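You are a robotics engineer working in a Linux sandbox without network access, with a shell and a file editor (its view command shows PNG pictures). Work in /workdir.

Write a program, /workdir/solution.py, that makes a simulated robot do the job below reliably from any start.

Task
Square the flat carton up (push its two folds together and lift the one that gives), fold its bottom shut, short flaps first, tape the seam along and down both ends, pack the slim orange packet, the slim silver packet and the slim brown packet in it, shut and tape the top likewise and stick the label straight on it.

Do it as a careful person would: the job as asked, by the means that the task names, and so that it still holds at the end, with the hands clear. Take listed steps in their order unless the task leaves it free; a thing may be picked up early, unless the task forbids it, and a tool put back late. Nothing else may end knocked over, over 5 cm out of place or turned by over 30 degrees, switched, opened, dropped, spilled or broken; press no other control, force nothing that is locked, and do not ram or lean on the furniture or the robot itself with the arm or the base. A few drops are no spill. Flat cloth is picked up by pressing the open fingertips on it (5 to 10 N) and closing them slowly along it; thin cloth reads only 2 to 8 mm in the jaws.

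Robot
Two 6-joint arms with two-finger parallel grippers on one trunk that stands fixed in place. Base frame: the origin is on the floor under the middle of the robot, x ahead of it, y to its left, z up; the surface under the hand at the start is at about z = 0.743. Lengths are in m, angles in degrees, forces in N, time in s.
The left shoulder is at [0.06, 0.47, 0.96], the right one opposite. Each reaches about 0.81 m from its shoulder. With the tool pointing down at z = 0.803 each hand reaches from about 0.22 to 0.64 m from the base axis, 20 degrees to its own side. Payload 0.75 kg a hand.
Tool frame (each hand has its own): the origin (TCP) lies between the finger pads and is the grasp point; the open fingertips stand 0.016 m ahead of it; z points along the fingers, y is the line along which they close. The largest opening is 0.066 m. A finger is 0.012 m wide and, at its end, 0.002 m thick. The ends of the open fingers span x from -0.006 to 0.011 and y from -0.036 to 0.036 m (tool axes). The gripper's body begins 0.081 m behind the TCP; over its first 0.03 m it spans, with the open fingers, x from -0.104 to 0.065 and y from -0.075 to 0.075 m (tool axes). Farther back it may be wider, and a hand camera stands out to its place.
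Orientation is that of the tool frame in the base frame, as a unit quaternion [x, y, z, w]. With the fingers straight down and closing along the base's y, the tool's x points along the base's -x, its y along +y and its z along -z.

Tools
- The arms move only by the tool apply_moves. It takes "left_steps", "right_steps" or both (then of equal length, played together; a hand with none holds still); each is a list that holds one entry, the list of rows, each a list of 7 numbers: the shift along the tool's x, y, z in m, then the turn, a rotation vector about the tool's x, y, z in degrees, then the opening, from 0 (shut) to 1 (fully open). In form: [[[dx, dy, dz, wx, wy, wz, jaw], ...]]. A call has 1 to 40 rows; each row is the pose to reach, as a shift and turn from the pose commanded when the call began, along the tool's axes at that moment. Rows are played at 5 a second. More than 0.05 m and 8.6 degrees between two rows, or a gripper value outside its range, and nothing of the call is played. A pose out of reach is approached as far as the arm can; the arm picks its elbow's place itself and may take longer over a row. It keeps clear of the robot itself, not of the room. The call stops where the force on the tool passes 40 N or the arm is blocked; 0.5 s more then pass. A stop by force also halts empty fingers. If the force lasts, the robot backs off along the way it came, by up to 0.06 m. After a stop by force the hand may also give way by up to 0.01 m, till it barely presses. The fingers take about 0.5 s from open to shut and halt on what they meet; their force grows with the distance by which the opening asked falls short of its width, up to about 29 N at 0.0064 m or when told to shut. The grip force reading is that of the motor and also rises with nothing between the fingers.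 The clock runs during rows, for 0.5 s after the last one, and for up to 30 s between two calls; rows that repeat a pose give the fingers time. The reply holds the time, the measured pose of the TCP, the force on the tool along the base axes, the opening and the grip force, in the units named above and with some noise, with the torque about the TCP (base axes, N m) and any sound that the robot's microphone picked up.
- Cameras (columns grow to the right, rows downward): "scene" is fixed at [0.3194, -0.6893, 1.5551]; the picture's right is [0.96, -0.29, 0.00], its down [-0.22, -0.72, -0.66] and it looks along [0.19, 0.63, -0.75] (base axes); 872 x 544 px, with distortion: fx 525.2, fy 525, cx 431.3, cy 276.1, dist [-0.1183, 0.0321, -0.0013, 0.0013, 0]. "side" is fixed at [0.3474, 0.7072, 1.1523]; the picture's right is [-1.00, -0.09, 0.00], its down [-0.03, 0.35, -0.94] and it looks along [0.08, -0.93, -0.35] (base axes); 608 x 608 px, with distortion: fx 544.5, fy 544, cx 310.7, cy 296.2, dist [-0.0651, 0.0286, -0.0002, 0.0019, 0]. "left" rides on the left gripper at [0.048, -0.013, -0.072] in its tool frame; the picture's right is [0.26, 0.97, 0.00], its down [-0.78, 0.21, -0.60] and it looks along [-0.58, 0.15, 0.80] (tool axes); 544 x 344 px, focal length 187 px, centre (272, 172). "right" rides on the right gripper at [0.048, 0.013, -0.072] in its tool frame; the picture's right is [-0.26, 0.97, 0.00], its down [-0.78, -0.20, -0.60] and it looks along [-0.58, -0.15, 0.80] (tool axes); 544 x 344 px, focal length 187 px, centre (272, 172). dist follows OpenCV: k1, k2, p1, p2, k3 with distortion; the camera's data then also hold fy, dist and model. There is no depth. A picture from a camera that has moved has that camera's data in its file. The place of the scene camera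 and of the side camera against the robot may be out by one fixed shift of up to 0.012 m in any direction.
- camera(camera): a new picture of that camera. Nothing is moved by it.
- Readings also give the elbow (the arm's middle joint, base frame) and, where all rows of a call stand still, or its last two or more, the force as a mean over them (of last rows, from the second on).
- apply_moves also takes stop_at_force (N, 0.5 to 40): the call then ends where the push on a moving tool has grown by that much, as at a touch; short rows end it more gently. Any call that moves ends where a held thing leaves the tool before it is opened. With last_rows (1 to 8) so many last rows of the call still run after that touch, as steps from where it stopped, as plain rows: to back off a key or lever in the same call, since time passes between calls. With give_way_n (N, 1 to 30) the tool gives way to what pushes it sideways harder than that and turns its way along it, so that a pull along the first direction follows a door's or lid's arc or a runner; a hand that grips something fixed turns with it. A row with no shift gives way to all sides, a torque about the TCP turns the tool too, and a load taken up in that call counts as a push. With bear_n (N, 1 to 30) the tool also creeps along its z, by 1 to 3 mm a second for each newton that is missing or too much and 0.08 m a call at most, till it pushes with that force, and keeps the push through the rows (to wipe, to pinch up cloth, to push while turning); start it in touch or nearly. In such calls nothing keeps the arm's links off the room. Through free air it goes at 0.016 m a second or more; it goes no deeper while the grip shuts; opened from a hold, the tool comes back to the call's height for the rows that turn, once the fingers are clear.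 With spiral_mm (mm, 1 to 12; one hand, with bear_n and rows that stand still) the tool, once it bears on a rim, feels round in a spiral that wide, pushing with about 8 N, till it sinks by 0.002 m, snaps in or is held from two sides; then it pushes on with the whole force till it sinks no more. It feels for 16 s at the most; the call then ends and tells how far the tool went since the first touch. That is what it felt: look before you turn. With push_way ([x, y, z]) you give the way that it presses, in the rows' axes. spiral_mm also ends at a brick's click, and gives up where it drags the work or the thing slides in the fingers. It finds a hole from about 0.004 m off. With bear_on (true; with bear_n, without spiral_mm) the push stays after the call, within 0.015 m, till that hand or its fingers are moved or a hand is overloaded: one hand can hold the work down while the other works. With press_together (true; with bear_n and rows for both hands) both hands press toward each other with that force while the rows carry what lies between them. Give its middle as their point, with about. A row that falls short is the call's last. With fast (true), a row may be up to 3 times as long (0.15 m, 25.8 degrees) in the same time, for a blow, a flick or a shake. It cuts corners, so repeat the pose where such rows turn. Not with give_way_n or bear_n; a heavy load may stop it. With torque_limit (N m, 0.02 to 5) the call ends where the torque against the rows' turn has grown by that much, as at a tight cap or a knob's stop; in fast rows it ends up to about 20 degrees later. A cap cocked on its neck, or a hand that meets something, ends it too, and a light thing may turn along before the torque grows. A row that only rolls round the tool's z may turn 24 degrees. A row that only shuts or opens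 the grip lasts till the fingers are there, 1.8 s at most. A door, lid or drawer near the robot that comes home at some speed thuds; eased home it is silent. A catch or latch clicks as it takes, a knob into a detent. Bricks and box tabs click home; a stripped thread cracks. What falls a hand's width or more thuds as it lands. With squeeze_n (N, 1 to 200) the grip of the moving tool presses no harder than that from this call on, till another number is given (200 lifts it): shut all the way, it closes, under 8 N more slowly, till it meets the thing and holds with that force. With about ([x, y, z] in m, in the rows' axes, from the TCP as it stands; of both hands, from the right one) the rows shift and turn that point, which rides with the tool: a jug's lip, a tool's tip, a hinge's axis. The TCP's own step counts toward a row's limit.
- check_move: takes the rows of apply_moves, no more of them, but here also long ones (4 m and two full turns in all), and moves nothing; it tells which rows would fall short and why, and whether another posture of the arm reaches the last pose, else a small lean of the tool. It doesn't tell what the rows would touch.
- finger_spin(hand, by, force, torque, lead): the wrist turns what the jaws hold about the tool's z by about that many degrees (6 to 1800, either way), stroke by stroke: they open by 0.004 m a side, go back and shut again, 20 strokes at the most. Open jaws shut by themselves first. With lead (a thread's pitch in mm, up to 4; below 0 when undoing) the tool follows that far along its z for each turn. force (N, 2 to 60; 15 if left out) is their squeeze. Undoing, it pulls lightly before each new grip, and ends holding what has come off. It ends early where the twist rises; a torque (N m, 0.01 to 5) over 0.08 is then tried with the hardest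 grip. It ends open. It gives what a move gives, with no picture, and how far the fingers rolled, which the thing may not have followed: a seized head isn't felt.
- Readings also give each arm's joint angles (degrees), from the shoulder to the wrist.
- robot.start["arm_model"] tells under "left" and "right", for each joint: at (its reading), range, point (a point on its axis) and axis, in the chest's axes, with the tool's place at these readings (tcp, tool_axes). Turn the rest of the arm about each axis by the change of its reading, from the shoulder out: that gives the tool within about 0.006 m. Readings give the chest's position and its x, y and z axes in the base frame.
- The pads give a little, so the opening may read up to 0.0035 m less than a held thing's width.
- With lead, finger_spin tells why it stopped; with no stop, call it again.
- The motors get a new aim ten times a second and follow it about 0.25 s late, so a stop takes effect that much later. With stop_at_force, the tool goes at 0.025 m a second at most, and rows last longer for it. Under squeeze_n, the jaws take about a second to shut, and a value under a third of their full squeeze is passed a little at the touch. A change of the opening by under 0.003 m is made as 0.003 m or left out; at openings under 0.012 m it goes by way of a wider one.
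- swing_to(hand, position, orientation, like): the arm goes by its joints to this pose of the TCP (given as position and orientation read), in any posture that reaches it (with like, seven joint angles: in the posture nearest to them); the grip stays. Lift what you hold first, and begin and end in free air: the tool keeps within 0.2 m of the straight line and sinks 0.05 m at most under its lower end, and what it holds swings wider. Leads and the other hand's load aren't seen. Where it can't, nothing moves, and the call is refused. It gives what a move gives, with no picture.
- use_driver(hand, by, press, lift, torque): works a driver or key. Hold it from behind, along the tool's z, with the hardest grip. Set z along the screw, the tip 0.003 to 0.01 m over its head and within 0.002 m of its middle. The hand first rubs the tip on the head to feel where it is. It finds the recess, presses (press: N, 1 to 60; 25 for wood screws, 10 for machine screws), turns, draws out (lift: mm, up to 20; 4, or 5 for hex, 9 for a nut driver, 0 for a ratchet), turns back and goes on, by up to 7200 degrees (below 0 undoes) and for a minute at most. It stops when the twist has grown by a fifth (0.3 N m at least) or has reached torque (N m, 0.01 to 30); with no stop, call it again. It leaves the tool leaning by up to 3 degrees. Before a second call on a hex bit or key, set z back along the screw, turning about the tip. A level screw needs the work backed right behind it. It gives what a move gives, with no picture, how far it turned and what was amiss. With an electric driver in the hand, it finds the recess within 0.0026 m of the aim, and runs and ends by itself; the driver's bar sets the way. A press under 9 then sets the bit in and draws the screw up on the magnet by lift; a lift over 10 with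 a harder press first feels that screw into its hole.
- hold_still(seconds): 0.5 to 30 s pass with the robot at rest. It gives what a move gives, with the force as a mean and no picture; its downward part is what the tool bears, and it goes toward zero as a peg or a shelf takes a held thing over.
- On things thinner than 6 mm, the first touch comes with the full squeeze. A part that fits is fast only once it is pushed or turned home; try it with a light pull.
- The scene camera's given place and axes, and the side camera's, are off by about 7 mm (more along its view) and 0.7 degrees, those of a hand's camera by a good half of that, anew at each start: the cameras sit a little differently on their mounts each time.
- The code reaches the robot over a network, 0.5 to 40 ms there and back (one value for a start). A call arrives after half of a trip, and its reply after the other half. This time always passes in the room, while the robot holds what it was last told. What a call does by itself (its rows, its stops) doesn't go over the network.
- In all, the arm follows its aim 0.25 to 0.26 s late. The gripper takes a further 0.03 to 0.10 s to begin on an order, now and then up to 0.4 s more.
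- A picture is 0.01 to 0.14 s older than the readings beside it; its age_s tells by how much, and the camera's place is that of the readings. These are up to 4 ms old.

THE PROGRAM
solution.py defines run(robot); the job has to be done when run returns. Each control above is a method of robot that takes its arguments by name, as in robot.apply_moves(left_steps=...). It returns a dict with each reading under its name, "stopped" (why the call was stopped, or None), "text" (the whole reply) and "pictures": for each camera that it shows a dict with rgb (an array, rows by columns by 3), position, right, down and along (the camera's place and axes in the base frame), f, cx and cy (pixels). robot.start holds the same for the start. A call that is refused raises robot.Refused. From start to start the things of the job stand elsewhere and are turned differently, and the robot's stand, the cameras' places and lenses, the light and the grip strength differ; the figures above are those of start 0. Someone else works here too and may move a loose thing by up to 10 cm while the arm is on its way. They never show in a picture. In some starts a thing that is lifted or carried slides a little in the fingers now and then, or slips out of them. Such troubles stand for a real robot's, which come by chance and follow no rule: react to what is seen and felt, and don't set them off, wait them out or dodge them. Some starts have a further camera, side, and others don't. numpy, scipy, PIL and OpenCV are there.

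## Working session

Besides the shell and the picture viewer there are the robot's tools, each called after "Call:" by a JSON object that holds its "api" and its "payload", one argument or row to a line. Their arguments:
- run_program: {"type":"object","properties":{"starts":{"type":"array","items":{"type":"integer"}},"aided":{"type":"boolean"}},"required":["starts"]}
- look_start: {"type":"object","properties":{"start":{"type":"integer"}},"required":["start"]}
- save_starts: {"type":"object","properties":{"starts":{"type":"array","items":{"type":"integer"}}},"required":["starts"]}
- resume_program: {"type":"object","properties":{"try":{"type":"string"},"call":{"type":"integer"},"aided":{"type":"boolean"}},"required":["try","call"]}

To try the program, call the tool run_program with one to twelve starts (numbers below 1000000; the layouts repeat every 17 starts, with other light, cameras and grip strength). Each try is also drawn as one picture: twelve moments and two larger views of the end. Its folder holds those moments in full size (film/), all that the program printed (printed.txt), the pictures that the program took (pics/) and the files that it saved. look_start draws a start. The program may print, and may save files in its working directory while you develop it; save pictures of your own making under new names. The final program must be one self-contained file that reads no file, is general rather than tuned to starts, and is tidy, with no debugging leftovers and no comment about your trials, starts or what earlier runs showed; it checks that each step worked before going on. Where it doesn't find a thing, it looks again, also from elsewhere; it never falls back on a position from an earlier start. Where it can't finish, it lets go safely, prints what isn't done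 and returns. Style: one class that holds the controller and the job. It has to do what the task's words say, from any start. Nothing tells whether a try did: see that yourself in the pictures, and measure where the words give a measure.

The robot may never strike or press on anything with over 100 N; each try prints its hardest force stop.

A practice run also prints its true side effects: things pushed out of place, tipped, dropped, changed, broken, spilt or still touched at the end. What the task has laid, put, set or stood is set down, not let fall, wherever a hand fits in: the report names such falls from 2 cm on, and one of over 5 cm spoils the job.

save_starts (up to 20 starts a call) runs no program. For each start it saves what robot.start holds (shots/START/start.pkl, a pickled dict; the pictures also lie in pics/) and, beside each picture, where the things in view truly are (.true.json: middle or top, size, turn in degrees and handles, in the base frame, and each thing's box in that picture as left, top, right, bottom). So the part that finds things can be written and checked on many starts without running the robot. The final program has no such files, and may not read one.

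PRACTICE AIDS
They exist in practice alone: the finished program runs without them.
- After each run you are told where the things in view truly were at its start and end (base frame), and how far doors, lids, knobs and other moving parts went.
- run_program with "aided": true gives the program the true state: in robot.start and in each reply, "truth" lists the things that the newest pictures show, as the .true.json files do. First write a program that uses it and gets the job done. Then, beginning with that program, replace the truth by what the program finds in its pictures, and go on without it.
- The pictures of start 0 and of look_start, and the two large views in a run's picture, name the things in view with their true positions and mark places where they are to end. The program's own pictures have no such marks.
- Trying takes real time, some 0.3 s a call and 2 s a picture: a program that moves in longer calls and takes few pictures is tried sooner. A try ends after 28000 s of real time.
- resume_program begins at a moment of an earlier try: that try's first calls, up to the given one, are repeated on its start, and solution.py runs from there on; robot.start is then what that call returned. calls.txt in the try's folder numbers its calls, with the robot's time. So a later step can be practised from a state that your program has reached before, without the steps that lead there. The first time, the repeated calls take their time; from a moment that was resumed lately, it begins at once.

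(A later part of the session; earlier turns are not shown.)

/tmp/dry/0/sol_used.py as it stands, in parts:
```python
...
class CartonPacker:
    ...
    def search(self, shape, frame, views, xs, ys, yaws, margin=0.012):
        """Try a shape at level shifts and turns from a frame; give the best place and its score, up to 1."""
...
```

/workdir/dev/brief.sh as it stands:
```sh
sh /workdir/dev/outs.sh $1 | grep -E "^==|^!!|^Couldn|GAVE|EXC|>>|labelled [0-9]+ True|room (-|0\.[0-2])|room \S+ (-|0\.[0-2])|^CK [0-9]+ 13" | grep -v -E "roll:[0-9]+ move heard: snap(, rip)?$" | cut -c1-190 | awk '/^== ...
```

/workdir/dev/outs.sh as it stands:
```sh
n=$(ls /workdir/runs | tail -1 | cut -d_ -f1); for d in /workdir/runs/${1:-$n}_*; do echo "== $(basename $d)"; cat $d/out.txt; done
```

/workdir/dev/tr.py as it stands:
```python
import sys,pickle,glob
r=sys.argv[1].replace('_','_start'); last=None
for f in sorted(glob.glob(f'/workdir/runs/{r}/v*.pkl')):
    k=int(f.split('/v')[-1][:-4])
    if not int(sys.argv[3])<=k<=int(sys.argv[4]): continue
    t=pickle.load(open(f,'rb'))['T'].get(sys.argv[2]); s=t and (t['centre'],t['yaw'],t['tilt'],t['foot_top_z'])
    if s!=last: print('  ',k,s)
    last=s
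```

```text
truly, parts that move: flat carton left bottom flap turns from 90 (shut) to 0 (open) degrees: 0 at the start, 0 to 153.3 on the way, 89.7 at the end; flat carton front bottom flap turns from 90 (shut) to 0 (open) degrees: 0 at the start, 0 to 90.5 on the way, 90 at the end; flat carton left wall turns from 90 (shut) to 0 (open) degrees: 2 at the start, 2 to 135 on the way, 89.5 at the end; flat carton back bottom flap turns from 90 (shut) to 0 (open) degrees: 0 at the start, -1 to 90.4 on the way, 90 at the end; flat carton left top flap turns from 90 (shut) to 0 (open) degrees: 0 at the start, 0 to 142.7 on the way, 89.9 at the end; flat carton back wall turns from 90 (shut) to 0 (open) degrees: 178 at the start, 45 to 178 on the way, 90.5 at the end; flat carton right bottom flap turns from 90 (shut) to 0 (open) degrees: -0 at the start, -0.1 to 150.1 on the way, 89.7 at the end; flat carton front top flap turns from 90 (shut) to 0 (open) degrees: 0 at the start, 0 to 90.3 on the way, 90.2 at the end

start 36: the program ran to its end; ended at 1279 s after 823 calls; force stops 0; side effects: none; picture: runs/072_start36/film.png
truly, at the start (base frame, m): flat carton middle [0.384, -0.075, 0.741], turned -68.0 degrees; slim orange packet middle [0.34, 0.137, 0.751], turned -22.0 degrees; flat carton inside top [0.343, -0.092, 0.828], turned -68.0 degrees; slim silver packet middle [0.35, 0.3, 0.751], turned 84.0 degrees; slim brown packet middle [0.492, 0.184, 0.751], turned 74.0 degrees; label middle [0.63, 0.228, 0.815], turned -118.0 degrees; flat carton left bottom flap middle [0.288, -0.077, 0.748], turned to 0.0 degrees (shut 90.0, open 0.0); flat carton left wall middle [0.371, -0.043, 0.748], turned to 2.0 degrees (shut 90.0,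 open 0.0); flat carton front bottom flap middle [0.298, -0.111, 0.741], turned to 0.0 degrees (shut 90.0, open 0.0); flat carton left top flap middle [0.454, -0.009, 0.748], turned to 0.0 degrees (shut 90.0, open 0.0); flat carton front top flap middle [0.471, -0.04, 0.741], turned to 0.0 degrees (shut 90.0, open 0.0); label feeder middle [0.653, 0.215, 0.777], turned -118.0 degrees; flat carton back bottom flap middle [0.362, -0.268, 0.751], turned to 0.0 degrees (shut 90.0, open 0.0); flat carton back wall middle [0.449, -0.233, 0.751], turned to 178.0 degrees (shut 90.0, open 0.0); flat carton right bottom flap middle [0.379, -0.299, 0.744], turned to -0.0 degrees (shut 90.0, open 0.0); flat carton right wall middle [0.462, -0.265, 0.744], turned to 2.0 degrees (shut 90.0, open 0.0)
truly, at the end (base frame, m): flat carton middle [0.452, -0.004, 0.792], turned -26.0 degrees; slim orange packet middle [0.447, -0.034, 0.758], turned -26.0 degrees; flat carton inside top [0.414, -0.082, 0.747], turned -26.0 degrees; slim silver packet middle [0.398, -0.138, 0.758], turned -27.0 degrees; label middle [0.63, 0.228, 0.815], turned -118.0 degrees; flat carton back top flap middle [0.395, -0.13, 0.868], turned to 53.4 degrees (shut 90.0, open 0.0); flat carton back wall middle [0.379, -0.162, 0.792], turned to 91.7 degrees (shut 90.0, open 0.0); flat carton right top flap middle [0.486, -0.119, 0.84], turned to 88.7 degrees (shut 90.0, open 0.0); flat carton front top flap middle [0.437, -0.035, 0.869], turned to 52.6 degrees (shut 90.0, open 0.0); flat carton left top flap middle [0.346, -0.047, 0.838], turned to 90.5 degrees (shut 90.0, open 0.0); flat carton right wall middle [0.525, -0.137, 0.792], turned to 88.3 degrees (shut 90.0, open 0.0); flat carton back bottom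 flap middle [0.399, -0.123, 0.741], turned to 90.0 degrees (shut 90.0, open 0.0); flat carton left wall middle [0.307, -0.029, 0.792], turned to 88.3 degrees (shut 90.0, open 0.0); flat carton right bottom flap middle [0.486, -0.119, 0.745], turned to 89.7 degrees (shut 90.0, open 0.0); flat carton left bottom flap middle [0.346, -0.047, 0.745], turned to 89.7 degrees (shut 90.0, open 0.0); flat carton front bottom flap middle [0.433, -0.043, 0.741], turned to 90.0 degrees (shut 90.0, open 0.0)
truly, parts that move: flat carton left bottom flap turns from 90 (shut) to 0 (open) degrees: 0 at the start, 0 to 162.7 on the way, 89.7 at the end; flat carton left wall turns from 90 (shut) to 0 (open) degrees: 2 at the start, 2 to 135 on the way, 88.3 at the end; flat carton front bottom flap turns from 90 (shut) to 0 (open) degrees: 0 at the start, 0 to 90.3 on the way, 90 at the end; flat carton left top flap turns from 90 (shut) to 0 (open) degrees: 0 at the start, 0 to 149 on the way, 90.5 at the end; flat carton front top flap turns from 90 (shut) to 0 (open) degrees: 0 at the start, -1 to 90.3 on the way, 52.6 at the end; flat carton back bottom flap turns from 90 (shut) to 0 (open) degrees: 0 at the start, -0.4 to 90.3 on the way, 90 at the end; flat carton back wall turns from 90 (shut) to 0 (open) degrees: 178 at the start, 45 to 178 on the way, 91.7 at the end; flat carton right bottom flap turns from 90 (shut) to 0 (open) degrees: -0 at the start, -0 to 142.9 on the way, 89.7 at the end

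start 37: the program ran to its end; ended at 1163 s after 780 calls; force stops 0; side effects: none; picture: runs/072_start37/film.png
truly, at the start (base frame, m): flat carton middle [0.449, -0.103, 0.742], turned -105.0 degrees; slim orange packet middle [0.306, 0.143, 0.751], turned -88.0 degrees; flat carton inside top [0.406, -0.091, 0.828], turned -105.0 degrees; slim silver packet middle [0.39, 0.204, 0.751], turned -87.0 degrees; slim brown packet middle [0.5, 0.156, 0.751], turned -91.0 degrees; label middle [0.591, 0.145, 0.815], turned -94.0 degrees; flat carton front bottom flap middle [0.358, -0.078, 0.742], turned to 0.0 degrees (shut 90.0, open 0.0); flat carton left bottom flap middle [0.371, -0.045, 0.748], turned to 0.0 degrees (shut 90.0, open 0.0); flat carton left wall middle [0.458, -0.069, 0.748], turned to 2.0 degrees (shut 90.0, open 0.0); flat carton back bottom flap middle [0.314, -0.242, 0.751], turned to 0.0 degrees (shut 90.0, open 0.0); flat carton back wall middle [0.404, -0.267, 0.751], turned to 178.0 degrees (shut 90.0, open 0.0); flat carton right bottom flap middle [0.308, -0.277, 0.745], turned to -0.0 degrees (shut 90.0, open 0.0); flat carton right wall middle [0.395, -0.301, 0.745], turned to 2.0 degrees (shut 90.0, open 0.0); flat carton left top flap middle [0.545, -0.093, 0.748], turned to 0.0 degrees (shut 90.0, open 0.0); flat carton front top flap middle [0.54, -0.128, 0.742], turned to 0.0 degrees (shut 90.0, open 0.0); flat carton back top flap middle [0.495, -0.291, 0.751], turned to 0.0 degrees (shut 90.0, open 0.0)
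truly, at the end (base frame, m): flat carton middle [0.455, -0.013, 0.792], turned -28.0 degrees; slim orange packet middle [0.434, -0.034, 0.758], turned -27.0 degrees; flat carton inside top [0.415, -0.09, 0.748], turned -28.0 degrees; slim silver packet middle [0.385, -0.139, 0.758], turned -28.0 degrees; slim brown packet middle [0.418, -0.09, 0.758], turned -27.0 degrees; label middle [0.4, -0.127, 0.845], turned -117.0 degrees; flat carton back top flap middle [0.398, -0.13, 0.843], turned to 90.2 degrees (shut 90.0, open 0.0); flat carton back wall middle [0.377, -0.168, 0.792], turned to 91.2 degrees (shut 90.0, open 0.0); flat carton left top flap middle [0.347, -0.053, 0.839], turned to 90.0 degrees (shut 90.0, open 0.0); flat carton front top flap middle [0.435, -0.051, 0.843], turned to 90.2 degrees (shut 90.0, open 0.0); flat carton left wall middle [0.308, -0.034, 0.792], turned to 88.8 degrees (shut 90.0, open 0.0); flat carton right top flap middle [0.486, -0.128, 0.839], turned to 90.0 degrees (shut 90.0, open 0.0); flat carton right wall middle [0.524, -0.147, 0.792], turned to 88.8 degrees (shut 90.0, open 0.0); flat carton back bottom flap middle [0.398, -0.13, 0.742], turned to 90.0 degrees (shut 90.0, open 0.0); red tape gun middle [0.518, -0.507, 0.769], turned -2.0 degrees; flat carton left bottom flap middle [0.347, -0.053, 0.745], turned to 89.7 degrees (shut 90.0, open 0.0)
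truly, parts that move: flat carton front bottom flap turns from 90 (shut) to 0 (open) degrees: 0 at the start, 0 to 90.4 on the way, 90 at the end; flat carton left bottom flap turns from 90 (shut) to 0 (open) degrees: 0 at the start, 0 to 154.2 on the way, 89.7 at the end; flat carton left wall turns from 90 (shut) to 0 (open) degrees: 2 at the start, 2 to 135 on the way, 88.8 at the end; flat carton back bottom flap turns from 90 (shut) to 0 (open) degrees: 0 at the start, 0 to 90.4 on the way, 90 at the end; flat carton back wall turns from 90 (shut) to 0 (open) degrees: 178 at the start, 45 to 178 on the way, 91.2 at the end; flat carton right bottom flap turns from 90 (shut) to 0 (open) degrees: -0 at the start, -0 to 145.3 on the way, 89.9 at the end; flat carton right wall turns from 90 (shut) to 0 (open) degrees: 2 at the start, 2 to 135 on the way, 88.8 at the end; flat carton left top flap turns from 90 (shut) to 0 (open) degrees: 0 at the start, 0 to 142.5 on the way, 90 at the end

start 38: the program ran to its end; ended at 316 s after 206 calls; force stops 0; side effects: none; picture: runs/072_start38/film.png
truly, at the start (base frame, m): flat carton middle [0.454, -0.017, 0.749], turned -66.0 degrees; slim orange packet middle [0.348, 0.196, 0.759], turned -87.0 degrees; flat carton inside top [0.413, -0.035, 0.836], turned -66.0 degrees; slim silver packet middle [0.43, 0.217, 0.759], turned -98.0 degrees; slim brown packet middle [0.553, 0.296, 0.759], turned 82.0 degrees; label middle [0.659, 0.256, 0.823], turned -78.0 degrees; flat carton left bottom flap middle [0.357, -0.021, 0.756], turned to 0.0 degrees (shut 90.0, open 0.0); flat carton front bottom flap middle [0.368, -0.055, 0.749], turned to 0.0 degrees (shut 90.0, open 0.0); flat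 carton left wall middle [0.439, 0.015, 0.756], turned to 2.0 degrees (shut 90.0, open 0.0); flat carton back bottom flap middle [0.438, -0.21, 0.759], turned to 0.0 degrees (shut 90.0, open 0.0); flat carton left top flap middle [0.521, 0.052, 0.756], turned to 0.0 degrees (shut 90.0, open 0.0); flat carton front top flap middle [0.539, 0.022, 0.749], turned to 0.0 degrees (shut 90.0, open 0.0); flat carton back wall middle [0.523, -0.172, 0.759], turned to 178.0 degrees (shut 90.0, open 0.0); flat carton right bottom flap middle [0.456, -0.24, 0.752], turned to -0.0 degrees (shut 90.0, open 0.0); flat carton right wall middle [0.538, -0.204, 0.752], turned to 2.0 degrees (shut 90.0, open 0.0); flat carton back top flap middle [0.609, -0.133, 0.759], turned to 0.0 degrees (shut 90.0, open 0.0)
truly, at the end (base frame, m): slim orange packet middle [0.348, 0.196, 0.759], turned -87.0 degrees; flat carton inside top [0.387, -0.053, 0.836], turned -62.0 degrees; slim silver packet middle [0.43, 0.217, 0.759], turned -98.0 degrees; slim brown packet middle [0.553, 0.296, 0.759], turned 82.0 degrees; label middle [0.659, 0.256, 0.823], turned -78.0 degrees; flat carton back bottom flap middle [0.423, -0.226, 0.759], turned to 0.0 degrees (shut 90.0, open 0.0); flat carton right bottom flap middle [0.443, -0.255, 0.753], turned to 0.3 degrees (shut 90.0, open 0.0); flat carton back wall middle [0.506, -0.182, 0.759], turned to 177.9 degrees (shut 90.0, open 0.0); flat carton right wall middle [0.522, -0.214, 0.753], turned to 2.1 degrees (shut 90.0, open 0.0); flat carton front bottom flap middle [0.344, -0.076, 0.75], turned to 0.6 degrees (shut 90.0, open 0.0); flat carton left bottom flap middle [0.331, -0.043, 0.757], turned to -0.2 degrees (shut 90.0, open 0.0); red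 tape gun middle [0.57, -0.408, 0.777], turned 7.0 degrees; flat carton back top flap middle [0.589, -0.139, 0.76], turned to -0.3 degrees (shut 90.0, open 0.0); flat carton left wall middle [0.41, -0.001, 0.756], turned to 2.1 degrees (shut 90.0, open 0.0); flat carton left top flap middle [0.49, 0.041, 0.757], turned to -0.4 degrees (shut 90.0, open 0.0); flat carton front top flap middle [0.51, 0.012, 0.75], turned to 0.8 degrees (shut 90.0, open 0.0)
truly, parts that move: flat carton left bottom flap turns from 90 (shut) to 0 (open) degrees: 0 at the start, -0.3 to 0 on the way, -0.2 at the end; flat carton front bottom flap turns from 90 (shut) to 0 (open) degrees: 0 at the start, 0 to 0.7 on the way, 0.6 at the end; flat carton left wall turns from 90 (shut) to 0 (open) degrees: 2 at the start, 2 to 35.9 on the way, 2.1 at the end; flat carton back bottom flap turns from 90 (shut) to 0 (open) degrees: 0 at the start, 0 to 0.1 on the way, 0 at the end; flat carton left top flap turns from 90 (shut) to 0 (open) degrees: 0 at the start, -0.5 to 0 on the way, -0.4 at the end; flat carton front top flap turns from 90 (shut) to 0 (open) degrees: 0 at the start, 0 to 1 on the way, 0.8 at the end; flat carton back wall turns from 90 (shut) to 0 (open) degrees: 178 at the start, 144.1 to 178 on the way, 177.9 at the end; flat carton right bottom flap turns from 90 (shut) to 0 (open) degrees: -0 at the start, -0 to 0.5 on the way, 0.3 at the end

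start 39: the program ran to its end; ended at 1107 s after 735 calls; force stops 0; side effects: none; picture: runs/072_start39/film.png
truly, at the start (base frame, m): flat carton middle [0.457, -0.124, 0.741], turned -85.0 degrees; slim orange packet middle [0.35, 0.216, 0.751], turned -79.0 degrees; flat carton inside top [0.413, -0.128, 0.828], turned -85.0 degrees; slim silver packet middle [0.438, 0.185, 0.751], turned -96.0 degrees; slim brown packet middle [0.529, 0.214, 0.751], turned -84.0 degrees; label middle [0.615, 0.118, 0.815], turned -95.0 degrees; flat carton left bottom flap middle [0.365, -0.097, 0.748], turned to 0.0 degrees (shut 90.0, open 0.0); flat carton front bottom flap middle [0.364, -0.132, 0.741], turned to 0.0 degrees (shut 90.0, open 0.0); flat carton left wall middle [0.454, -0.089, 0.748], turned to 2.0 degrees (shut 90.0, open 0.0); flat carton back bottom flap middle [0.378, -0.301, 0.751], turned to 0.0 degrees (shut 90.0, open 0.0); flat carton back wall middle [0.471, -0.294, 0.751], turned to 178.0 degrees (shut 90.0, open 0.0); flat carton right bottom flap middle [0.384, -0.336, 0.744], turned to -0.0 degrees (shut 90.0, open 0.0); flat carton left top flap middle [0.544, -0.082, 0.748], turned to 0.0 degrees (shut 90.0, open 0.0); flat carton front top flap middle [0.551, -0.117, 0.741], turned to 0.0 degrees (shut 90.0, open 0.0); flat carton right wall middle [0.474, -0.329, 0.744], turned to 2.0 degrees (shut 90.0, open 0.0); label feeder middle [0.64, 0.116, 0.777], turned -95.0 degrees
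truly, at the end (base frame, m): flat carton middle [0.467, -0.011, 0.792], turned -27.0 degrees; slim orange packet middle [0.461, -0.04, 0.758], turned -26.0 degrees; slim silver packet middle [0.398, -0.138, 0.758], turned -27.0 degrees; slim brown packet middle [0.435, -0.092, 0.758], turned -26.0 degrees; label middle [0.415, -0.125, 0.845], turned -116.0 degrees; flat carton back wall middle [0.394, -0.168, 0.792], turned to 91.6 degrees (shut 90.0, open 0.0); flat carton back top flap middle [0.413, -0.129, 0.843], turned to 90.2 degrees (shut 90.0, open 0.0); flat carton left top flap middle [0.361, -0.053, 0.839], turned to 89.9 degrees (shut 90.0, open 0.0); flat carton front top flap middle [0.448, -0.049, 0.843], turned to 90.2 degrees (shut 90.0, open 0.0); flat carton left wall middle [0.321, -0.035, 0.792], turned to 88.4 degrees (shut 90.0, open 0.0); flat carton right top flap middle [0.5, -0.126, 0.839], turned to 89.9 degrees (shut 90.0, open 0.0); flat carton back bottom flap middle [0.413, -0.129, 0.741], turned to 90.0 degrees (shut 90.0, open 0.0); flat carton right wall middle [0.539, -0.144, 0.792], turned to 88.4 degrees (shut 90.0, open 0.0); red tape gun middle [0.55, -0.515, 0.769], turned 13.0 degrees; label feeder middle [0.64, 0.116, 0.777], turned -95.0 degrees
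truly, parts that move: flat carton left bottom flap turns from 90 (shut) to 0 (open) degrees: 0 at the start, 0 to 150.2 on the way, 89.9 at the end; flat carton front bottom flap turns from 90 (shut) to 0 (open) degrees: 0 at the start, 0 to 90.3 on the way, 90.1 at the end; flat carton left wall turns from 90 (shut) to 0 (open) degrees: 2 at the start, 2 to 135 on the way, 88.4 at the end; flat carton back bottom flap turns from 90 (shut) to 0 (open) degrees: 0 at the start, -0.2 to 90.3 on the way, 90 at the end; flat carton back wall turns from 90 (shut) to 0 (open) degrees: 178 at the start, 45 to 178 on the way, 91.6 at the end; flat carton right bottom flap turns from 90 (shut) to 0 (open) degrees: -0 at the start, -0 to 148.3 on the way, 89.8 at the end; flat carton left top flap turns from 90 (shut) to 0 (open) degrees: 0 at the start, 0 to 142.7 on the way, 89.9 at the end; flat carton front top flap turns from 90 (shut) to 0 (open) degrees: 0 at the start, 0 to 90.2 on the way, 90.2 at the end

start 40: the program ran to its end; ended at 1138 s after 759 calls; force stops 0; side effects: none; picture: runs/072_start40/film.png
truly, at the start (base frame, m): flat carton middle [0.418, -0.152, 0.739], turned -90.0 degrees; slim orange packet middle [0.304, 0.125, 0.749], turned -91.0 degrees; flat carton inside top [0.373, -0.152, 0.826], turned -90.0 degrees; slim silver packet middle [0.389, 0.121, 0.749], turned -93.0 degrees; slim brown packet middle [0.474, 0.117, 0.749], turned -95.0 degrees; label middle [0.565, 0.128, 0.812], turned -93.0 degrees; flat carton front bottom flap middle [0.324, -0.152, 0.739], turned to 0.0 degrees (shut 90.0, open 0.0); flat carton left bottom flap middle [0.328, -0.117, 0.746], turned to 0.0 degrees (shut 90.0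, open 0.0); flat carton left wall middle [0.418, -0.117, 0.746], turned to 2.0 degrees (shut 90.0, open 0.0); label feeder middle [0.591, 0.127, 0.775], turned -93.0 degrees; flat carton back bottom flap middle [0.323, -0.322, 0.749], turned to 0.0 degrees (shut 90.0, open 0.0); flat carton back wall middle [0.417, -0.322, 0.749], turned to 178.0 degrees (shut 90.0, open 0.0); flat carton left top flap middle [0.508, -0.117, 0.746], turned to 0.0 degrees (shut 90.0, open 0.0); flat carton front top flap middle [0.512, -0.152, 0.739], turned to 0.0 degrees (shut 90.0, open 0.0); flat carton right bottom flap middle [0.327, -0.357, 0.742], turned to -0.0 degrees (shut 90.0, open 0.0); flat carton right wall middle [0.417, -0.357, 0.742], turned to 2.0 degrees (shut 90.0, open 0.0)
truly, at the end (base frame, m): flat carton middle [0.458, -0.012, 0.789], turned -27.0 degrees; slim orange packet middle [0.458, -0.044, 0.756], turned -28.0 degrees; flat carton inside top [0.418, -0.089, 0.745], turned -27.0 degrees; slim silver packet middle [0.414, -0.148, 0.756], turned -26.0 degrees; slim brown packet middle [0.426, -0.092, 0.756], turned -28.0 degrees; label middle [0.407, -0.12, 0.842], turned -117.0 degrees; flat carton back top flap middle [0.4, -0.129, 0.84], turned to 90.2 degrees (shut 90.0, open 0.0); flat carton back wall middle [0.38, -0.168, 0.789], turned to 90.8 degrees (shut 90.0, open 0.0); flat carton left top flap middle [0.35, -0.053, 0.836], turned to 90.5 degrees (shut 90.0, open 0.0); flat carton front top flap middle [0.439, -0.051, 0.84], turned to 90.2 degrees (shut 90.0, open 0.0); flat carton left wall middle [0.311, -0.034, 0.789], turned to 89.2 degrees (shut 90.0, open 0.0); flat carton right top flap middle [0.489, -0.127, 0.836], turned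 to 90.0 degrees (shut 90.0, open 0.0); red tape gun middle [0.404, -0.553, 0.766], turned 7.0 degrees; label feeder middle [0.591, 0.127, 0.775], turned -93.0 degrees; flat carton right wall middle [0.527, -0.146, 0.789], turned to 89.2 degrees (shut 90.0, open 0.0); flat carton back bottom flap middle [0.4, -0.129, 0.739], turned to 90.0 degrees (shut 90.0, open 0.0)
truly, parts that move: flat carton front bottom flap turns from 90 (shut) to 0 (open) degrees: 0 at the start, 0 to 90.5 on the way, 90 at the end; flat carton left bottom flap turns from 90 (shut) to 0 (open) degrees: 0 at the start, 0 to 157.2 on the way, 89.7 at the end; flat carton left wall turns from 90 (shut) to 0 (open) degrees: 2 at the start, 2 to 135 on the way, 89.2 at the end; flat carton back bottom flap turns from 90 (shut) to 0 (open) degrees: 0 at the start, -0.1 to 90.5 on the way, 90 at the end; flat carton back wall turns from 90 (shut) to 0 (open) degrees: 178 at the start, 45 to 178 on the way, 90.8 at the end; flat carton left top flap turns from 90 (shut) to 0 (open) degrees: 0 at the start, 0 to 149.2 on the way, 90.5 at the end; flat carton front top flap turns from 90 (shut) to 0 (open) degrees: 0 at the start, 0 to 90.3 on the way, 90.2 at the end; flat carton right bottom flap turns from 90 (shut) to 0 (open) degrees: -0 at the start, -0 to 149.5 on the way, 89.7 at the end

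start 41: the program ran to its end; ended at 1113 s after 740 calls; force stops 0; side effects: none; picture: runs/072_start41/film.png
truly, at the start (base frame, m): flat carton middle [0.472, 0.002, 0.751], turned -101.0 degrees; slim orange packet middle [0.319, 0.3, 0.76], turned 94.0 degrees; flat carton inside top [0.428, 0.011, 0.837], turned -101.0 degrees; slim silver packet middle [0.412, 0.266, 0.76], turned 89.0 degrees; slim brown packet middle [0.499, 0.234, 0.76], turned -87.0 degrees; label middle [0.61, 0.215, 0.824], turned -107.0 degrees; flat carton back bottom flap middle [0.347, -0.146, 0.761], turned to 0.0 degrees (shut 90.0, open 0.0); flat carton front bottom flap middle [0.38, 0.02, 0.751], turned to 0.0 degrees (shut 90.0, open 0.0); flat carton left bottom flap middle [0.39, 0.054, 0.758], turned to 0.0 degrees (shut 90.0, open 0.0); flat carton right bottom flap middle [0.344, -0.181, 0.754], turned to -0.0 degrees (shut 90.0, open 0.0); flat carton back wall middle [0.439, -0.164, 0.761], turned to 178.0 degrees (shut 90.0, open 0.0); flat carton left wall middle [0.479, 0.037, 0.758], turned to 2.0 degrees (shut 90.0, open 0.0); flat carton right wall middle [0.432, -0.199, 0.754], turned to 2.0 degrees (shut 90.0, open 0.0); flat carton back top flap middle [0.531, -0.183, 0.761], turned to 0.0 degrees (shut 90.0, open 0.0); flat carton front top flap middle [0.564, -0.016, 0.751], turned to 0.0 degrees (shut 90.0, open 0.0); flat carton left top flap middle [0.567, 0.019, 0.758], turned to 0.0 degrees (shut 90.0, open 0.0)
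truly, at the end (base frame, m): flat carton middle [0.462, -0.006, 0.801], turned -25.0 degrees; slim orange packet middle [0.457, -0.036, 0.768], turned 155.0 degrees; flat carton inside top [0.425, -0.085, 0.757], turned -25.0 degrees; slim silver packet middle [0.407, -0.14, 0.768], turned 155.0 degrees; slim brown packet middle [0.459, -0.1, 0.767], turned -24.0 degrees; label middle [0.409, -0.12, 0.854], turned -115.0 degrees; flat carton back wall middle [0.389, -0.164, 0.801], turned to 90.6 degrees (shut 90.0, open 0.0); flat carton back top flap middle [0.408, -0.125, 0.852], turned to 90.2 degrees (shut 90.0, open 0.0); flat carton left top flap middle [0.355, -0.051, 0.848], turned to 90.1 degrees (shut 90.0, open 0.0); flat carton front top flap middle [0.444, -0.045, 0.852], turned to 90.2 degrees (shut 90.0, open 0.0); flat carton left wall middle [0.315, -0.033, 0.801], turned to 89.4 degrees (shut 90.0, open 0.0); red tape gun middle [0.529, -0.416, 0.778], turned 15.0 degrees; flat carton right top flap middle [0.496, -0.119, 0.848], turned to 90.0 degrees (shut 90.0, open 0.0); flat carton left bottom flap middle [0.355, -0.051, 0.754], turned to 89.7 degrees (shut 90.0, open 0.0); flat carton back bottom flap middle [0.408, -0.125, 0.751], turned to 90.0 degrees (shut 90.0, open 0.0); flat carton right wall middle [0.536, -0.138, 0.801], turned to 89.4 degrees (shut 90.0, open 0.0)
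truly, parts that move: flat carton back bottom flap turns from 90 (shut) to 0 (open) degrees: 0 at the start, -0.1 to 90.5 on the way, 90 at the end; flat carton front bottom flap turns from 90 (shut) to 0 (open) degrees: 0 at the start, 0 to 90.6 on the way, 90.3 at the end; flat carton left bottom flap turns from 90 (shut) to 0 (open) degrees: 0 at the start, 0 to 158.8 on the way, 89.7 at the end; flat carton right bottom flap turns from 90 (shut) to 0 (open) degrees: -0 at the start, -0 to 146.6 on the way, 89.7 at the end; flat carton back wall turns from 90 (shut) to 0 (open) degrees: 178 at the start, 45 to 178 on the way, 90.6 at the end; flat carton left wall turns from 90 (shut) to 0 (open) degrees: 2 at the start, 2 to 135 on the way, 89.4 at the end; flat carton right wall turns from 90 (shut) to 0 (open) degrees: 2 at the start, 2 to 135 on the way, 89.4 at the end; flat carton back top flap turns from 90 (shut) to 0 (open) degrees: 0 at the start, -0.8 to 90.3 on the way, 90.2 at the end

start 42: the program ran to its end; ended at 1156 s after 739 calls; force stops 0; side effects: none; picture: runs/072_start42/film.png
truly, at the start (base frame, m): flat carton middle [0.487, -0.069, 0.74], turned -92.0 degrees; slim orange packet middle [0.384, 0.264, 0.75], turned 113.0 degrees; flat carton inside top [0.443, -0.067, 0.827], turned -92.0 degrees; slim silver packet middle [0.478, 0.184, 0.75], turned -93.0 degrees; slim brown packet middle [0.554, 0.149, 0.75], turned -89.0 degrees; label middle [0.691, 0.171, 0.814], turned -122.0 degrees; flat carton left bottom flap middle [0.399, -0.031, 0.747], turned to 0.0 degrees (shut 90.0, open 0.0); flat carton front bottom flap middle [0.394, -0.066, 0.74], turned to 0.0 degrees (shut 90.0, open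 0.0); flat carton left wall middle [0.488, -0.033, 0.747], turned to 2.0 degrees (shut 90.0, open 0.0); flat carton back bottom flap middle [0.388, -0.235, 0.75], turned to 0.0 degrees (shut 90.0, open 0.0); flat carton right bottom flap middle [0.391, -0.271, 0.743], turned to -0.0 degrees (shut 90.0, open 0.0); flat carton back wall middle [0.482, -0.238, 0.75], turned to 178.0 degrees (shut 90.0, open 0.0); flat carton left top flap middle [0.578, -0.036, 0.747], turned to 0.0 degrees (shut 90.0, open 0.0); flat carton front top flap middle [0.581, -0.071, 0.74], turned to 0.0 degrees (shut 90.0, open 0.0); flat carton right wall middle [0.481, -0.274, 0.743], turned to 2.0 degrees (shut 90.0, open 0.0); flat carton back top flap middle [0.576, -0.241, 0.75], turned to 0.0 degrees (shut 90.0, open 0.0)
truly, at the end (base frame, m): flat carton middle [0.467, -0.01, 0.791], turned -25.0 degrees; slim orange packet middle [0.455, -0.036, 0.757], turned 155.0 degrees; flat carton inside top [0.43, -0.089, 0.746], turned -25.0 degrees; slim silver packet middle [0.393, -0.134, 0.757], turned -25.0 degrees; slim brown packet middle [0.455, -0.099, 0.757], turned -26.0 degrees; label middle [0.411, -0.127, 0.844], turned -116.0 degrees; flat carton back wall middle [0.389, -0.166, 0.791], turned to 88.8 degrees (shut 90.0, open 0.0); flat carton back top flap middle [0.408, -0.126, 0.842], turned to 90.2 degrees (shut 90.0, open 0.0); flat carton left top flap middle [0.357, -0.055, 0.838], turned to 90.0 degrees (shut 90.0, open 0.0); flat carton front top flap middle [0.448, -0.049, 0.842], turned to 90.2 degrees (shut 90.0, open 0.0); flat carton left wall middle [0.318, -0.036, 0.791], turned to 91.2 degrees (shut 90.0, open 0.0); flat carton right top flap middle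 [0.5, -0.121, 0.838], turned to 90.0 degrees (shut 90.0, open 0.0); red tape gun middle [0.539, -0.46, 0.768], turned -8.0 degrees; flat carton back bottom flap middle [0.408, -0.126, 0.74], turned to 90.0 degrees (shut 90.0, open 0.0); flat carton left bottom flap middle [0.357, -0.055, 0.744], turned to 89.7 degrees (shut 90.0, open 0.0); flat carton right wall middle [0.538, -0.14, 0.791], turned to 91.2 degrees (shut 90.0, open 0.0)
truly, parts that move: flat carton left bottom flap turns from 90 (shut) to 0 (open) degrees: 0 at the start, 0 to 154.8 on the way, 89.7 at the end; flat carton front bottom flap turns from 90 (shut) to 0 (open) degrees: 0 at the start, -0.7 to 90.3 on the way, 90 at the end; flat carton left wall turns from 90 (shut) to 0 (open) degrees: 2 at the start, 2 to 135 on the way, 91.2 at the end; flat carton back bottom flap turns from 90 (shut) to 0 (open) degrees: 0 at the start, -1.1 to 90.4 on the way, 90 at the end; flat carton right bottom flap turns from 90 (shut) to 0 (open) degrees: -0 at the start, -0 to 148.5 on the way, 89.7 at the end; flat carton back wall turns from 90 (shut) to 0 (open) degrees: 178 at the start, 45 to 178 on the way, 88.8 at the end; flat carton left top flap turns from 90 (shut) to 0 (open) degrees: 0 at the start, 0 to 142.7 on the way, 90 at the end; flat carton front top flap turns from 90 (shut) to 0 (open) degrees: 0 at the start, -0.5 to 90.3 on the way, 90.2 at the end
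```

```bash
cd /workdir/dev; cp sol.py sol_072.py; sh brief.sh 072 12 | grep -v "^CK" | cut -c1-190
```

```text
== 072_start33
!! 428 ['pack_packet:1490', 'pack:1299'] c 0.471,-0.001,0.799 y-25 t90 w90 b90,90,90,90 t-0,0,-0,-0
Couldn't pack the silver packet: the fingers missed the silver packet
  > stick_label [20, 20] l@1399 q6 room 0.2 1.0
  labelled 769 True score 0.69 true 4,-37,52 0
== 072_start34
  > pack brown 0 [(0.03, 190, 24), (0, 0, 20)] l@1297 obst room -1.0 1.0
  > stick_label [20, 20] l@1399 q6 room 0.2 1.0
  labelled 758 True score 0.75 true 1,-36,52 0
== 072_start35
  labelled 753 True score 0.79 true 5,-37,52 1
== 072_start36
   >> 213 lift:577 move heard: thud
   >> 213 lift:577 move stopped in row 13 (right hand): the held thing left the tool; the commanded pose is now the measured one
!! 213 ['seal:1460', 'take_gun:1207', 'lift:577', 'move:507'] c 0.451,0.003,0.876 y154 t90 w89 b99,90,87,88 t0,-0,1,4
Couldn't shut and tape the bottom: stopped in row 13 (right hand): the held thing left the tool; the commanded pose is now the measured one
   >> 687 tape_seam:1223 travel heard: thud
   >> 687 tape_seam:1223 travel stopped in row 24 (right hand): the held thing left the tool; the commanded pose is now the measured one
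!! 687 ['seal:1461', 'tape_seam:1223', 'travel:525'] c 0.452,-0.002,0.792 y-27 t90 w88 b90,90,90,90 t90,90,87,89
Couldn't shut and tape the top: stopped in row 24 (right hand): the held thing left the tool; the commanded pose is now the measured one
!! 721 ['seal:1450', 'bring_gun:1201', 'slide_gun:1174', 'grasp_gun:1161'] c 0.452,-0.004,0.792 y-26 t90 w88 b90,90,90,90 t90,89,53,53
Couldn't shut and tape the top: the tape gun was moved
== 072_start37
!! 356 ['pack_packet:1481', 'find_packet:1277'] c 0.457,-0.007,0.792 y-26 t90 w89 b91,90,90,90 t0,-0,1,0
Couldn't pack the orange packet: the orange packet isn't in sight
  > pack brown 0 [(0.03, 0, 28), (0, 0, 20)] l@1295 obst room -0.3 1.0
  labelled 780 True score 0.79 true 5,-40,52 1
== 072_start38
!! 106 ['open_carton:1433'] c 0.448,-0.015,0.749 y-66 t0 w2 b-0,0,0,0 t-0,-0,1,0
Couldn't open the carton: the carton stays flat
   >> 127 open_up:876 move stopped in row 4 (right hand): the arm was blocked; the commanded pose is now the measured one
!! 127 ['open_carton:1432', 'open_up:876', 'move:507'] c 0.450,-0.016,0.749 y-66 t0 w5 b-0,0,0,0 t-0,-0,1,0
Couldn't open the carton: stopped in row 4 (right hand): the arm was blocked; the commanded pose is now the measured one
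   >> 149 open_up:876 move stopped in row 4 (right hand): the arm was blocked; the commanded pose is now the measured one
!! 149 ['open_carton:1432', 'open_up:876', 'move:507'] c 0.446,-0.025,0.750 y-62 t0 w8 b-0,0,0,0 t-0,-0,0,0
Couldn't open the carton: stopped in row 4 (right hand): the arm was blocked; the commanded pose is now the measured one
   >> 171 open_up:876 move stopped in row 3 (right hand): the arm was blocked; the commanded pose is now the measured one
!! 171 ['open_carton:1432', 'open_up:876', 'move:507'] c 0.427,-0.035,0.750 y-61 t0 w6 b-0,0,1,0 t-0,-0,0,-0
== 072_start39
  labelled 735 True score 0.66 true 5,-39,53 1
== 072_start40
  > pack brown 0 [(0, 0, 24), (0, 0, 20)] l@1297 obst room -1.5 1.0
  labelled 759 True score 0.87 true 4,-33,52 0
== 072_start41
  labelled 740 True score 0.73 true 0,-39,52 0
== 072_start42
  labelled 739 True score 0.93 true -1,-43,53 -1
```

```bash
cd /workdir/dev; sed -n '/!! 687/,$p' ../runs/072_start36/out.txt | grep -v "^  box\|^  tape" | cut -c1-170; ./py tr.py 072_36 "red tape gun" 680 823; echo; grep -v "^CK" ../runs/072_start38/out.txt | grep -v Couldn | cut -c1-150 | head -24; grep open_up ../runs/072_start38/log.txt | grep -v look | sed -E 's/ b-?[0-9]+,.*t-?[0-9]+,-?[0-9]+,-?[0-9]+,-?[0-9]+//' | cut -c1-140 | head -42
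```

```text
!! 687 ['seal:1461', 'tape_seam:1223', 'travel:525'] c 0.452,-0.002,0.792 y-27 t90 w88 b90,90,90,90 t90,90,87,89
Couldn't shut and tape the top: stopped in row 24 (right hand): the held thing left the tool; the commanded pose is now the measured one
  gun 718 moved 209 err 240,-116 -138.3 score 0.29,0.11 202 tilt 1
  > slide_gun [(0, 0, 0, 180), (0, 20, 0, 180)] room 1.0 1.0
  gun 721 moved 37 err 187,-3 145.5 score 0.35 127 tilt 0
!! 721 ['seal:1450', 'bring_gun:1201', 'slide_gun:1174', 'grasp_gun:1161'] c 0.452,-0.004,0.792 y-26 t90 w88 b90,90,90,90 t90,89,53,53
Couldn't shut and tape the top: the tape gun was moved
  gun 752 moved 328 err 8,72 -43.0 score 0.09,-0.01 71 tilt 0
  > slide_gun [(0, 0, 0, 180), (0, 0, 0, 180)] r@1160 far room 1.0 -99.0
!! 752 ['seal:1450', 'bring_gun:1201'] c 0.452,-0.004,0.792 y-26 t90 w88 b90,90,90,90 t90,89,53,53
Couldn't shut and tape the top: the work is out of reach
  gun 783 moved 307 err 28,99 -62.7 score 0.36,0.13 191 tilt 0
  > slide_gun [(0, 0, 0, 180), (0, 0, 0, 180)] r@1160 far room 1.0 -99.0
!! 783 ['seal:1450', 'bring_gun:1201'] c 0.452,-0.004,0.792 y-26 t90 w88 b90,90,90,90 t90,89,53,53
Couldn't shut and tape the top: the work is out of reach
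  gun 814 moved 207 err 171,-34 124.8 score 0.29,0.09 204 tilt 0
  > slide_gun [(0, 0, 0, 180), (0, 20, 0, 180)] room 1.0 1.0
  gun 817 moved 55 err 192,17 157.7 score 0.36 124 tilt 0
!! 817 ['seal:1450', 'bring_gun:1201', 'slide_gun:1174', 'grasp_gun:1161'] c 0.452,-0.004,0.792 y-26 t90 w88 b90,90,90,90 t90,89,53,53
Couldn't shut and tape the top: the tape gun was moved
GAVE UP 13
   684 ([0.467, -0.412, 1.047], 54.0, 1, [1.015, 1.08])
   686 ([0.466, -0.412, 1.047], 54.0, 1, [1.015, 1.08])
   720 ([0.755, -0.443, 0.768], 152.0, 0, [0.739, 0.797])

  adjust 0.89 err -3,-3,0 -0.1 1.5,0.5,-0.6,-2.8,-0.4,1.3 -2.1,-0.2,0.4,4.1,1.3,-2.5
  label 88 err 0,-1 -0.1 score 0.99
  > open_up [-10, 10] room 1.0 1.0
  > square_up [-10, 10] room 1.0 1.0
  > open_up [-10, 10] room 1.0 1.0
  lying 92 err -3,-2,0 -0.3 skew 2 score 0.52
  lying 106 err -2,-3,0 0.0 skew 2 score 0.84
!! 106 ['open_carton:1433'] c 0.448,-0.015,0.749 y-66 t0 w2 b-0,0,0,0 t-0,-0,1,0
  lying 117 err -2,-3,0 0.0 skew 2 score 0.85
  > open_up [-10, 10] room 1.0 1.0
  > square_up [-10, 10] room 1.0 1.0
  > open_up [-10, 10] room 1.0 1.0
  lying 121 err -2,-3,0 0.0 skew 2 score 0.51
   >> 127 open_up:876 move stopped in row 4 (right hand): the arm was blocked; the commanded pose is now the measured one
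!! 127 ['open_carton:1432', 'open_up:876', 'move:507'] c 0.450,-0.016,0.749 y-66 t0 w5 b-0,0,0,0 t-0,-0,1,0
  lying 138 err -3,-4,0 0.5 skew 2 score 0.84
  > open_up [-10, 10] room 1.0 1.0
  > square_up [-10, 10] room 1.0 1.0
  > open_up [-10, 10] room 1.0 1.0
  lying 142 err -2,-2,0 0.3 skew 2 score 0.52
   >> 149 open_up:876 move stopped in row 4 (right hand): the arm was blocked; the commanded pose is now the measured one
!! 149 ['open_carton:1432', 'open_up:876', 'move:507'] c 0.446,-0.025,0.750 y-62 t0 w8 b-0,0,0,0 t-0,-0,0,0
  lying 160 err -3,-4,0 -0.5 skew 2 score 0.77
  > open_up [20, 10] room 1.0 1.0
89 open_up:869 travel | l e -0,-0,0 F -0,-0,1 w0 | r e 0,-0,-1 F -4,-1,0 w66 | c 0.454,-0.017,0.749 y-66 t0 w2
93 open_up:871 move | l e -2,0,1 F -1,1,1 w0 | r e -0,0,2 F 1,0,1 w66 | c 0.454,-0.017,0.749 y-66 t0 w2
94 open_up:872 move | l e 0,1,2 F -2,3,1 w0 | r e -0,-1,-1 F 3,1,-1 w66 | c 0.454,-0.017,0.749 y-66 t0 w2
95 open_up:873 settle | l e -0,-0,-0 F -2,2,2 w0 | r e 2,-1,3 F -2,-1,0 w66 | c 0.454,-0.017,0.749 y-66 t0 w2
96 open_up:873 settle | r e 2,1,1 F 1,-0,1 w66 | c 0.454,-0.017,0.749 y-66 t0 w2
97 open_up:873 settle | r e -2,-2,-3 F 2,-0,1 w66 | c 0.454,-0.017,0.749 y-66 t0 w2
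98 open_up:874 press | l e 2,-4,1 F -8,17,4 w0 | r e -3,-1,-4 F 6,-14,3 w66 | c 0.455,-0.019,0.750 y-66 t0 w2
99 open_up:876 move | l e 1,-3,-0 F -11,22,3 w0 | r e -1,0,-3 F 7,-18,1 w66 | c 0.456,-0.019,0.749 y-66 t0 w11
100 open_up:878 move | l e 1,-6,-0 F -2,6,-0 w0 | r e -3,5,-1 F 2,-5,-1 w66 | c 0.456,-0.022,0.750 y-65 t0 w36
101 open_up:887 move | l e -2,-6,-0 F 1,-1,-1 w0 | r e -7,10,-4 F -0,0,-2 w66 | c 0.448,-0.015,0.750 y-66 t0 w9
118 open_up:869 travel | l e 2,0,0 F -2,2,2 w0 | r e -2,-0,0 F -4,-2,-0 w66 | c 0.448,-0.015,0.749 y-66 t0 w2
122 open_up:871 move | l e 0,1,0 F -1,2,3 w0 | r e -0,1,-1 F -1,0,1 w66 | c 0.448,-0.015,0.749 y-66 t0 w2
123 open_up:872 move | l e 1,0,0 F -1,2,2 w0 | r e 1,-0,-2 F 3,2,-1 w66 | c 0.448,-0.015,0.749 y-66 t0 w2
124 open_up:873 settle | l e 0,0,0 F -2,1,1 w0 | r e 1,-2,-0 F 4,2,-1 w66 | c 0.448,-0.015,0.749 y-66 t0 w2
125 open_up:873 settle | r e -1,-0,0 F 4,2,-2 w66 | c 0.448,-0.015,0.749 y-66 t0 w2
126 open_up:874 press | l e 1,-3,2 F -9,18,3 w0 | r e -1,1,2 F 10,-17,-2 w66 | c 0.450,-0.017,0.750 y-66 t0 w3
127 open_up:876 move | l e 1,-1,1 F -0,2,1 w0 | r e -1,-1,-18 F -2,-1,1 w66 | c 0.450,-0.016,0.749 y-66 t0 w5 stopped in row 4 (right hand):
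139 open_up:869 travel | l e 0,0,-0 F -2,1,1 w0 | r e -1,-3,-1 F -3,-2,-1 w66 | c 0.449,-0.021,0.749 y-65 t0 w4
143 open_up:871 move | l e -3,0,-1 F -2,1,3 w0 | r e 0,-1,1 F 2,-0,2 w66 | c 0.449,-0.021,0.749 y-65 t0 w4
144 open_up:872 move | l e 0,0,1 F -2,2,1 w0 | r e -1,0,-1 F 4,1,-2 w66 | c 0.449,-0.021,0.749 y-65 t0 w4
145 open_up:873 settle | r e -1,-0,-0 F -2,-1,-2 w66 | c 0.449,-0.021,0.749 y-65 t0 w4
146 open_up:873 settle | l e 2,-2,0 F -2,1,2 w0 | c 0.450,-0.023,0.749 y-64 t0 w4
147 open_up:873 settle | l e -1,-0,-0 F 0,1,-3 w0 | c 0.450,-0.023,0.749 y-64 t0 w4
148 open_up:874 press | l e 0,-4,4 F -8,14,0 w0 | r e 3,2,2 F 11,-14,-1 w66 | c 0.447,-0.025,0.750 y-63 t0 w5
149 open_up:876 move | l e 1,-2,4 F -0,1,1 w0 | r e 4,1,-17 F -1,-1,1 w66 | c 0.446,-0.025,0.750 y-62 t0 w8 stopped in row 4 (right hand): t
161 open_up:869 travel | l e 1,-1,1 F -1,2,1 w0 | r e -0,-1,0 F -5,-1,0 w66 | c 0.429,-0.035,0.749 y-62 t0 w4
165 open_up:871 move | l e -1,-1,1 F -2,3,3 w0 | r e -1,0,-1 F -1,-0,1 w66 | c 0.429,-0.035,0.749 y-62 t0 w4
166 open_up:872 move | l e -2,-1,0 F -4,4,4 w0 | r e 1,-1,-3 F 4,1,-3 w66 | c 0.429,-0.035,0.749 y-62 t0 w4
167 open_up:873 settle | l e -1,-1,0 F -3,3,2 w0 | r e 1,-1,0 F 3,1,-2 w66 | c 0.428,-0.036,0.749 y-62 t0 w4
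168 open_up:873 settle | r e -0,0,2 F 5,1,-2 w66 | c 0.428,-0.036,0.749 y-62 t0 w4
169 open_up:873 settle | l e 0,-1,1 F 1,-2,4 w0 | r e -1,1,1 F -3,-1,1 w66 | c 0.428,-0.036,0.749 y-62 t0 w4
170 open_up:874 press | l e 0,-1,1 F -10,18,2 w0 | r e 1,5,-0 F 12,-14,1 w66 | c 0.427,-0.035,0.750 y-61 t0 w4
171 open_up:876 move | l e 0,1,0 F -2,2,6 w0 | r e 3,2,-22 F -1,-1,2 w66 | c 0.427,-0.035,0.750 y-61 t0 w6 stopped in row 3 (right hand): th
183 open_up:869 travel | l e 2,-0,0 F -1,2,1 w0 | r e -2,-2,0 F -4,-2,1 w66 | c 0.428,-0.037,0.749 y-61 t0 w7
187 open_up:871 move | l e -2,2,1 F -3,3,6 w0 | r e 2,-0,2 F 0,1,1 w66 | c 0.428,-0.037,0.749 y-61 t0 w7
188 open_up:872 move | l e -2,1,0 F -3,6,6 w0 | r e 1,-0,-1 F 5,1,-2 w66 | c 0.428,-0.037,0.749 y-61 t0 w7
189 open_up:873 settle | l e -1,-2,1 F -3,5,7 w0 | c 0.428,-0.037,0.749 y-61 t0 w7
190 open_up:873 settle | l e -0,-3,1 F 0,-3,5 w0 | c 0.428,-0.037,0.749 y-61 t0 w7
191 open_up:873 settle | l e 0,-1,0 F -0,-2,4 w0 | c 0.428,-0.037,0.749 y-61 t0 w7
192 open_up:874 press | l e 2,0,0 F -10,14,4 w0 | r e -4,7,-2 F 8,-10,-0 w66 | c 0.428,-0.035,0.749 y-61 t0 w7
193 open_up:876 move | l e 5,-2,1 F -10,16,2 w0 | r e -0,10,5 F 8,-13,2 w66 | c 0.432,-0.037,0.750 y-61 t0 w18
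194 open_up:878 move | l e 4,-3,1 F -2,3,-0 w0 | r e -5,9,-1 F 2,-4,-2 w66 | c 0.431,-0.040,0.752 y-61 t1 w35
```

```bash
cd /workdir/dev; cat > ou.py <<'E'
import glob,re,sys,numpy as np
ok=[]
for f in sorted(glob.glob('/workdir/runs/0[5-9][0-9]_start*/log.txt')):
    run=f.split('/')[-2]
    if int(run[:3])<int(sys.argv[1]): continue
    L=[l for l in open(f) if ' open_up:' in l]; k=0
    for i,l in enumerate(L):
        if ' press ' in l:
            out=[];ws=[]
            for m in L[i:i+4]:
                if 'travel' in m: break
                g=re.search(r'l e (\S+) F (\S+) .*r e (\S+) F (\S+) .* y(-?\d+) t(\d+) w(\d+)',m); v=[np.array(eval(x.replace('-0','0'))) for x in g.groups()[:4]]; y=np.radians(int(g[5])); a=np.array([np.cos(y),np.sin(y),0])
                out.append('gap%+.0f z%+d F%.0f,%d t%s w%s%s'%((v[2]-v[0])@a,v[2][2],v[3]@a,v[3][2],g[6],g[7],' STOP' if 'stopped' in m else '')); ws.append((int(g[7]),(v[2]-v[0])@a,v[2][2]))
            if ws[-1][0]>60 and k==0: ok.append((ws[1][0],ws[1][2],round(ws[2][1])))
            else: print(run[:3],run[9:],k,' | '.join(out[:3]),ws[-1][0])
            k+=1
print(len(ok),*['%d/%d/%d'%o for o in ok])
E
./py ou.py 55; ./py tr.py 072_38 "red tape gun" 0 206 | head -4; grep "^127" ../runs/072_start38/log.txt | cut -c130-500
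```

```text
056 9 0 gap-51 z+4 F0,-1 t2 w2 | gap-67 z+2 F0,-1 t0 w2 | gap-30 z+2 F2,-2 t0 w2 2
056 9 1 gap-4 z+0 F19,-2 t0 w2 | gap-4 z+3 F22,1 t0 w12 | gap-4 z+2 F6,-1 t0 w32 81
059 6 0 gap-3 z+2 F14,-1 t0 w2 | gap-67 z+1 F0,-2 t0 w2 | gap-33 z+2 F0,-2 t0 w2 2
059 6 1 gap-3 z+1 F18,0 t0 w2 | gap-1 z+4 F21,2 t0 w12 | gap-4 z+4 F7,0 t0 w32 81
072 38 0 gap-5 z-4 F15,3 t0 w2 | gap-4 z-3 F19,1 t0 w11 | gap-12 z-1 F5,-1 t0 w36 9
072 38 1 gap-4 z+2 F20,-2 t0 w3 | gap-1 z-18 F0,1 t0 w5 STOP 5
072 38 2 gap-4 z+2 F17,-1 t0 w5 | gap-1 z-17 F0,1 t0 w8 STOP 8
072 38 3 gap-5 z+0 F18,1 t0 w4 | gap+1 z-22 F0,2 t0 w6 STOP 6
072 38 4 gap-9 z-2 F13,0 t0 w7 | gap-13 z+5 F15,2 t0 w18 | gap-15 z-1 F4,-2 t1 w35 2
42 13/5/-5 10/-1/-3 12/3/-5 12/4/-2 12/1/-5 11/0/-5 12/4/-3 12/2/-5 12/4/-3 12/2/-2 12/5/-1 12/4/-5 11/0/-2 12/2/-3 12/3/-1 12/3/-3 12/5/-4 12/3/-3 12/3/-3 11/1/-4 11/1/-1 12/4/-3 12/4/-3 12/0/-3 11/3/-6 13/7/-6 12/2/-4 12/5/-4 11/0/-3 12/3/-4 12/4/-4 12/2/-4 12/5/-3 11/3/-4 11/2/-6 12/4/-2 12/2/-4 12/4/-4 11/3/-5 11/2/-3 12/4/-4 12/3/-3
   42 ([0.57, -0.408, 0.777], 7.0, 0, [0.748, 0.806])
0 stopped in row 4 (right hand): the arm was blocked; the commanded pose is now the measured one
```

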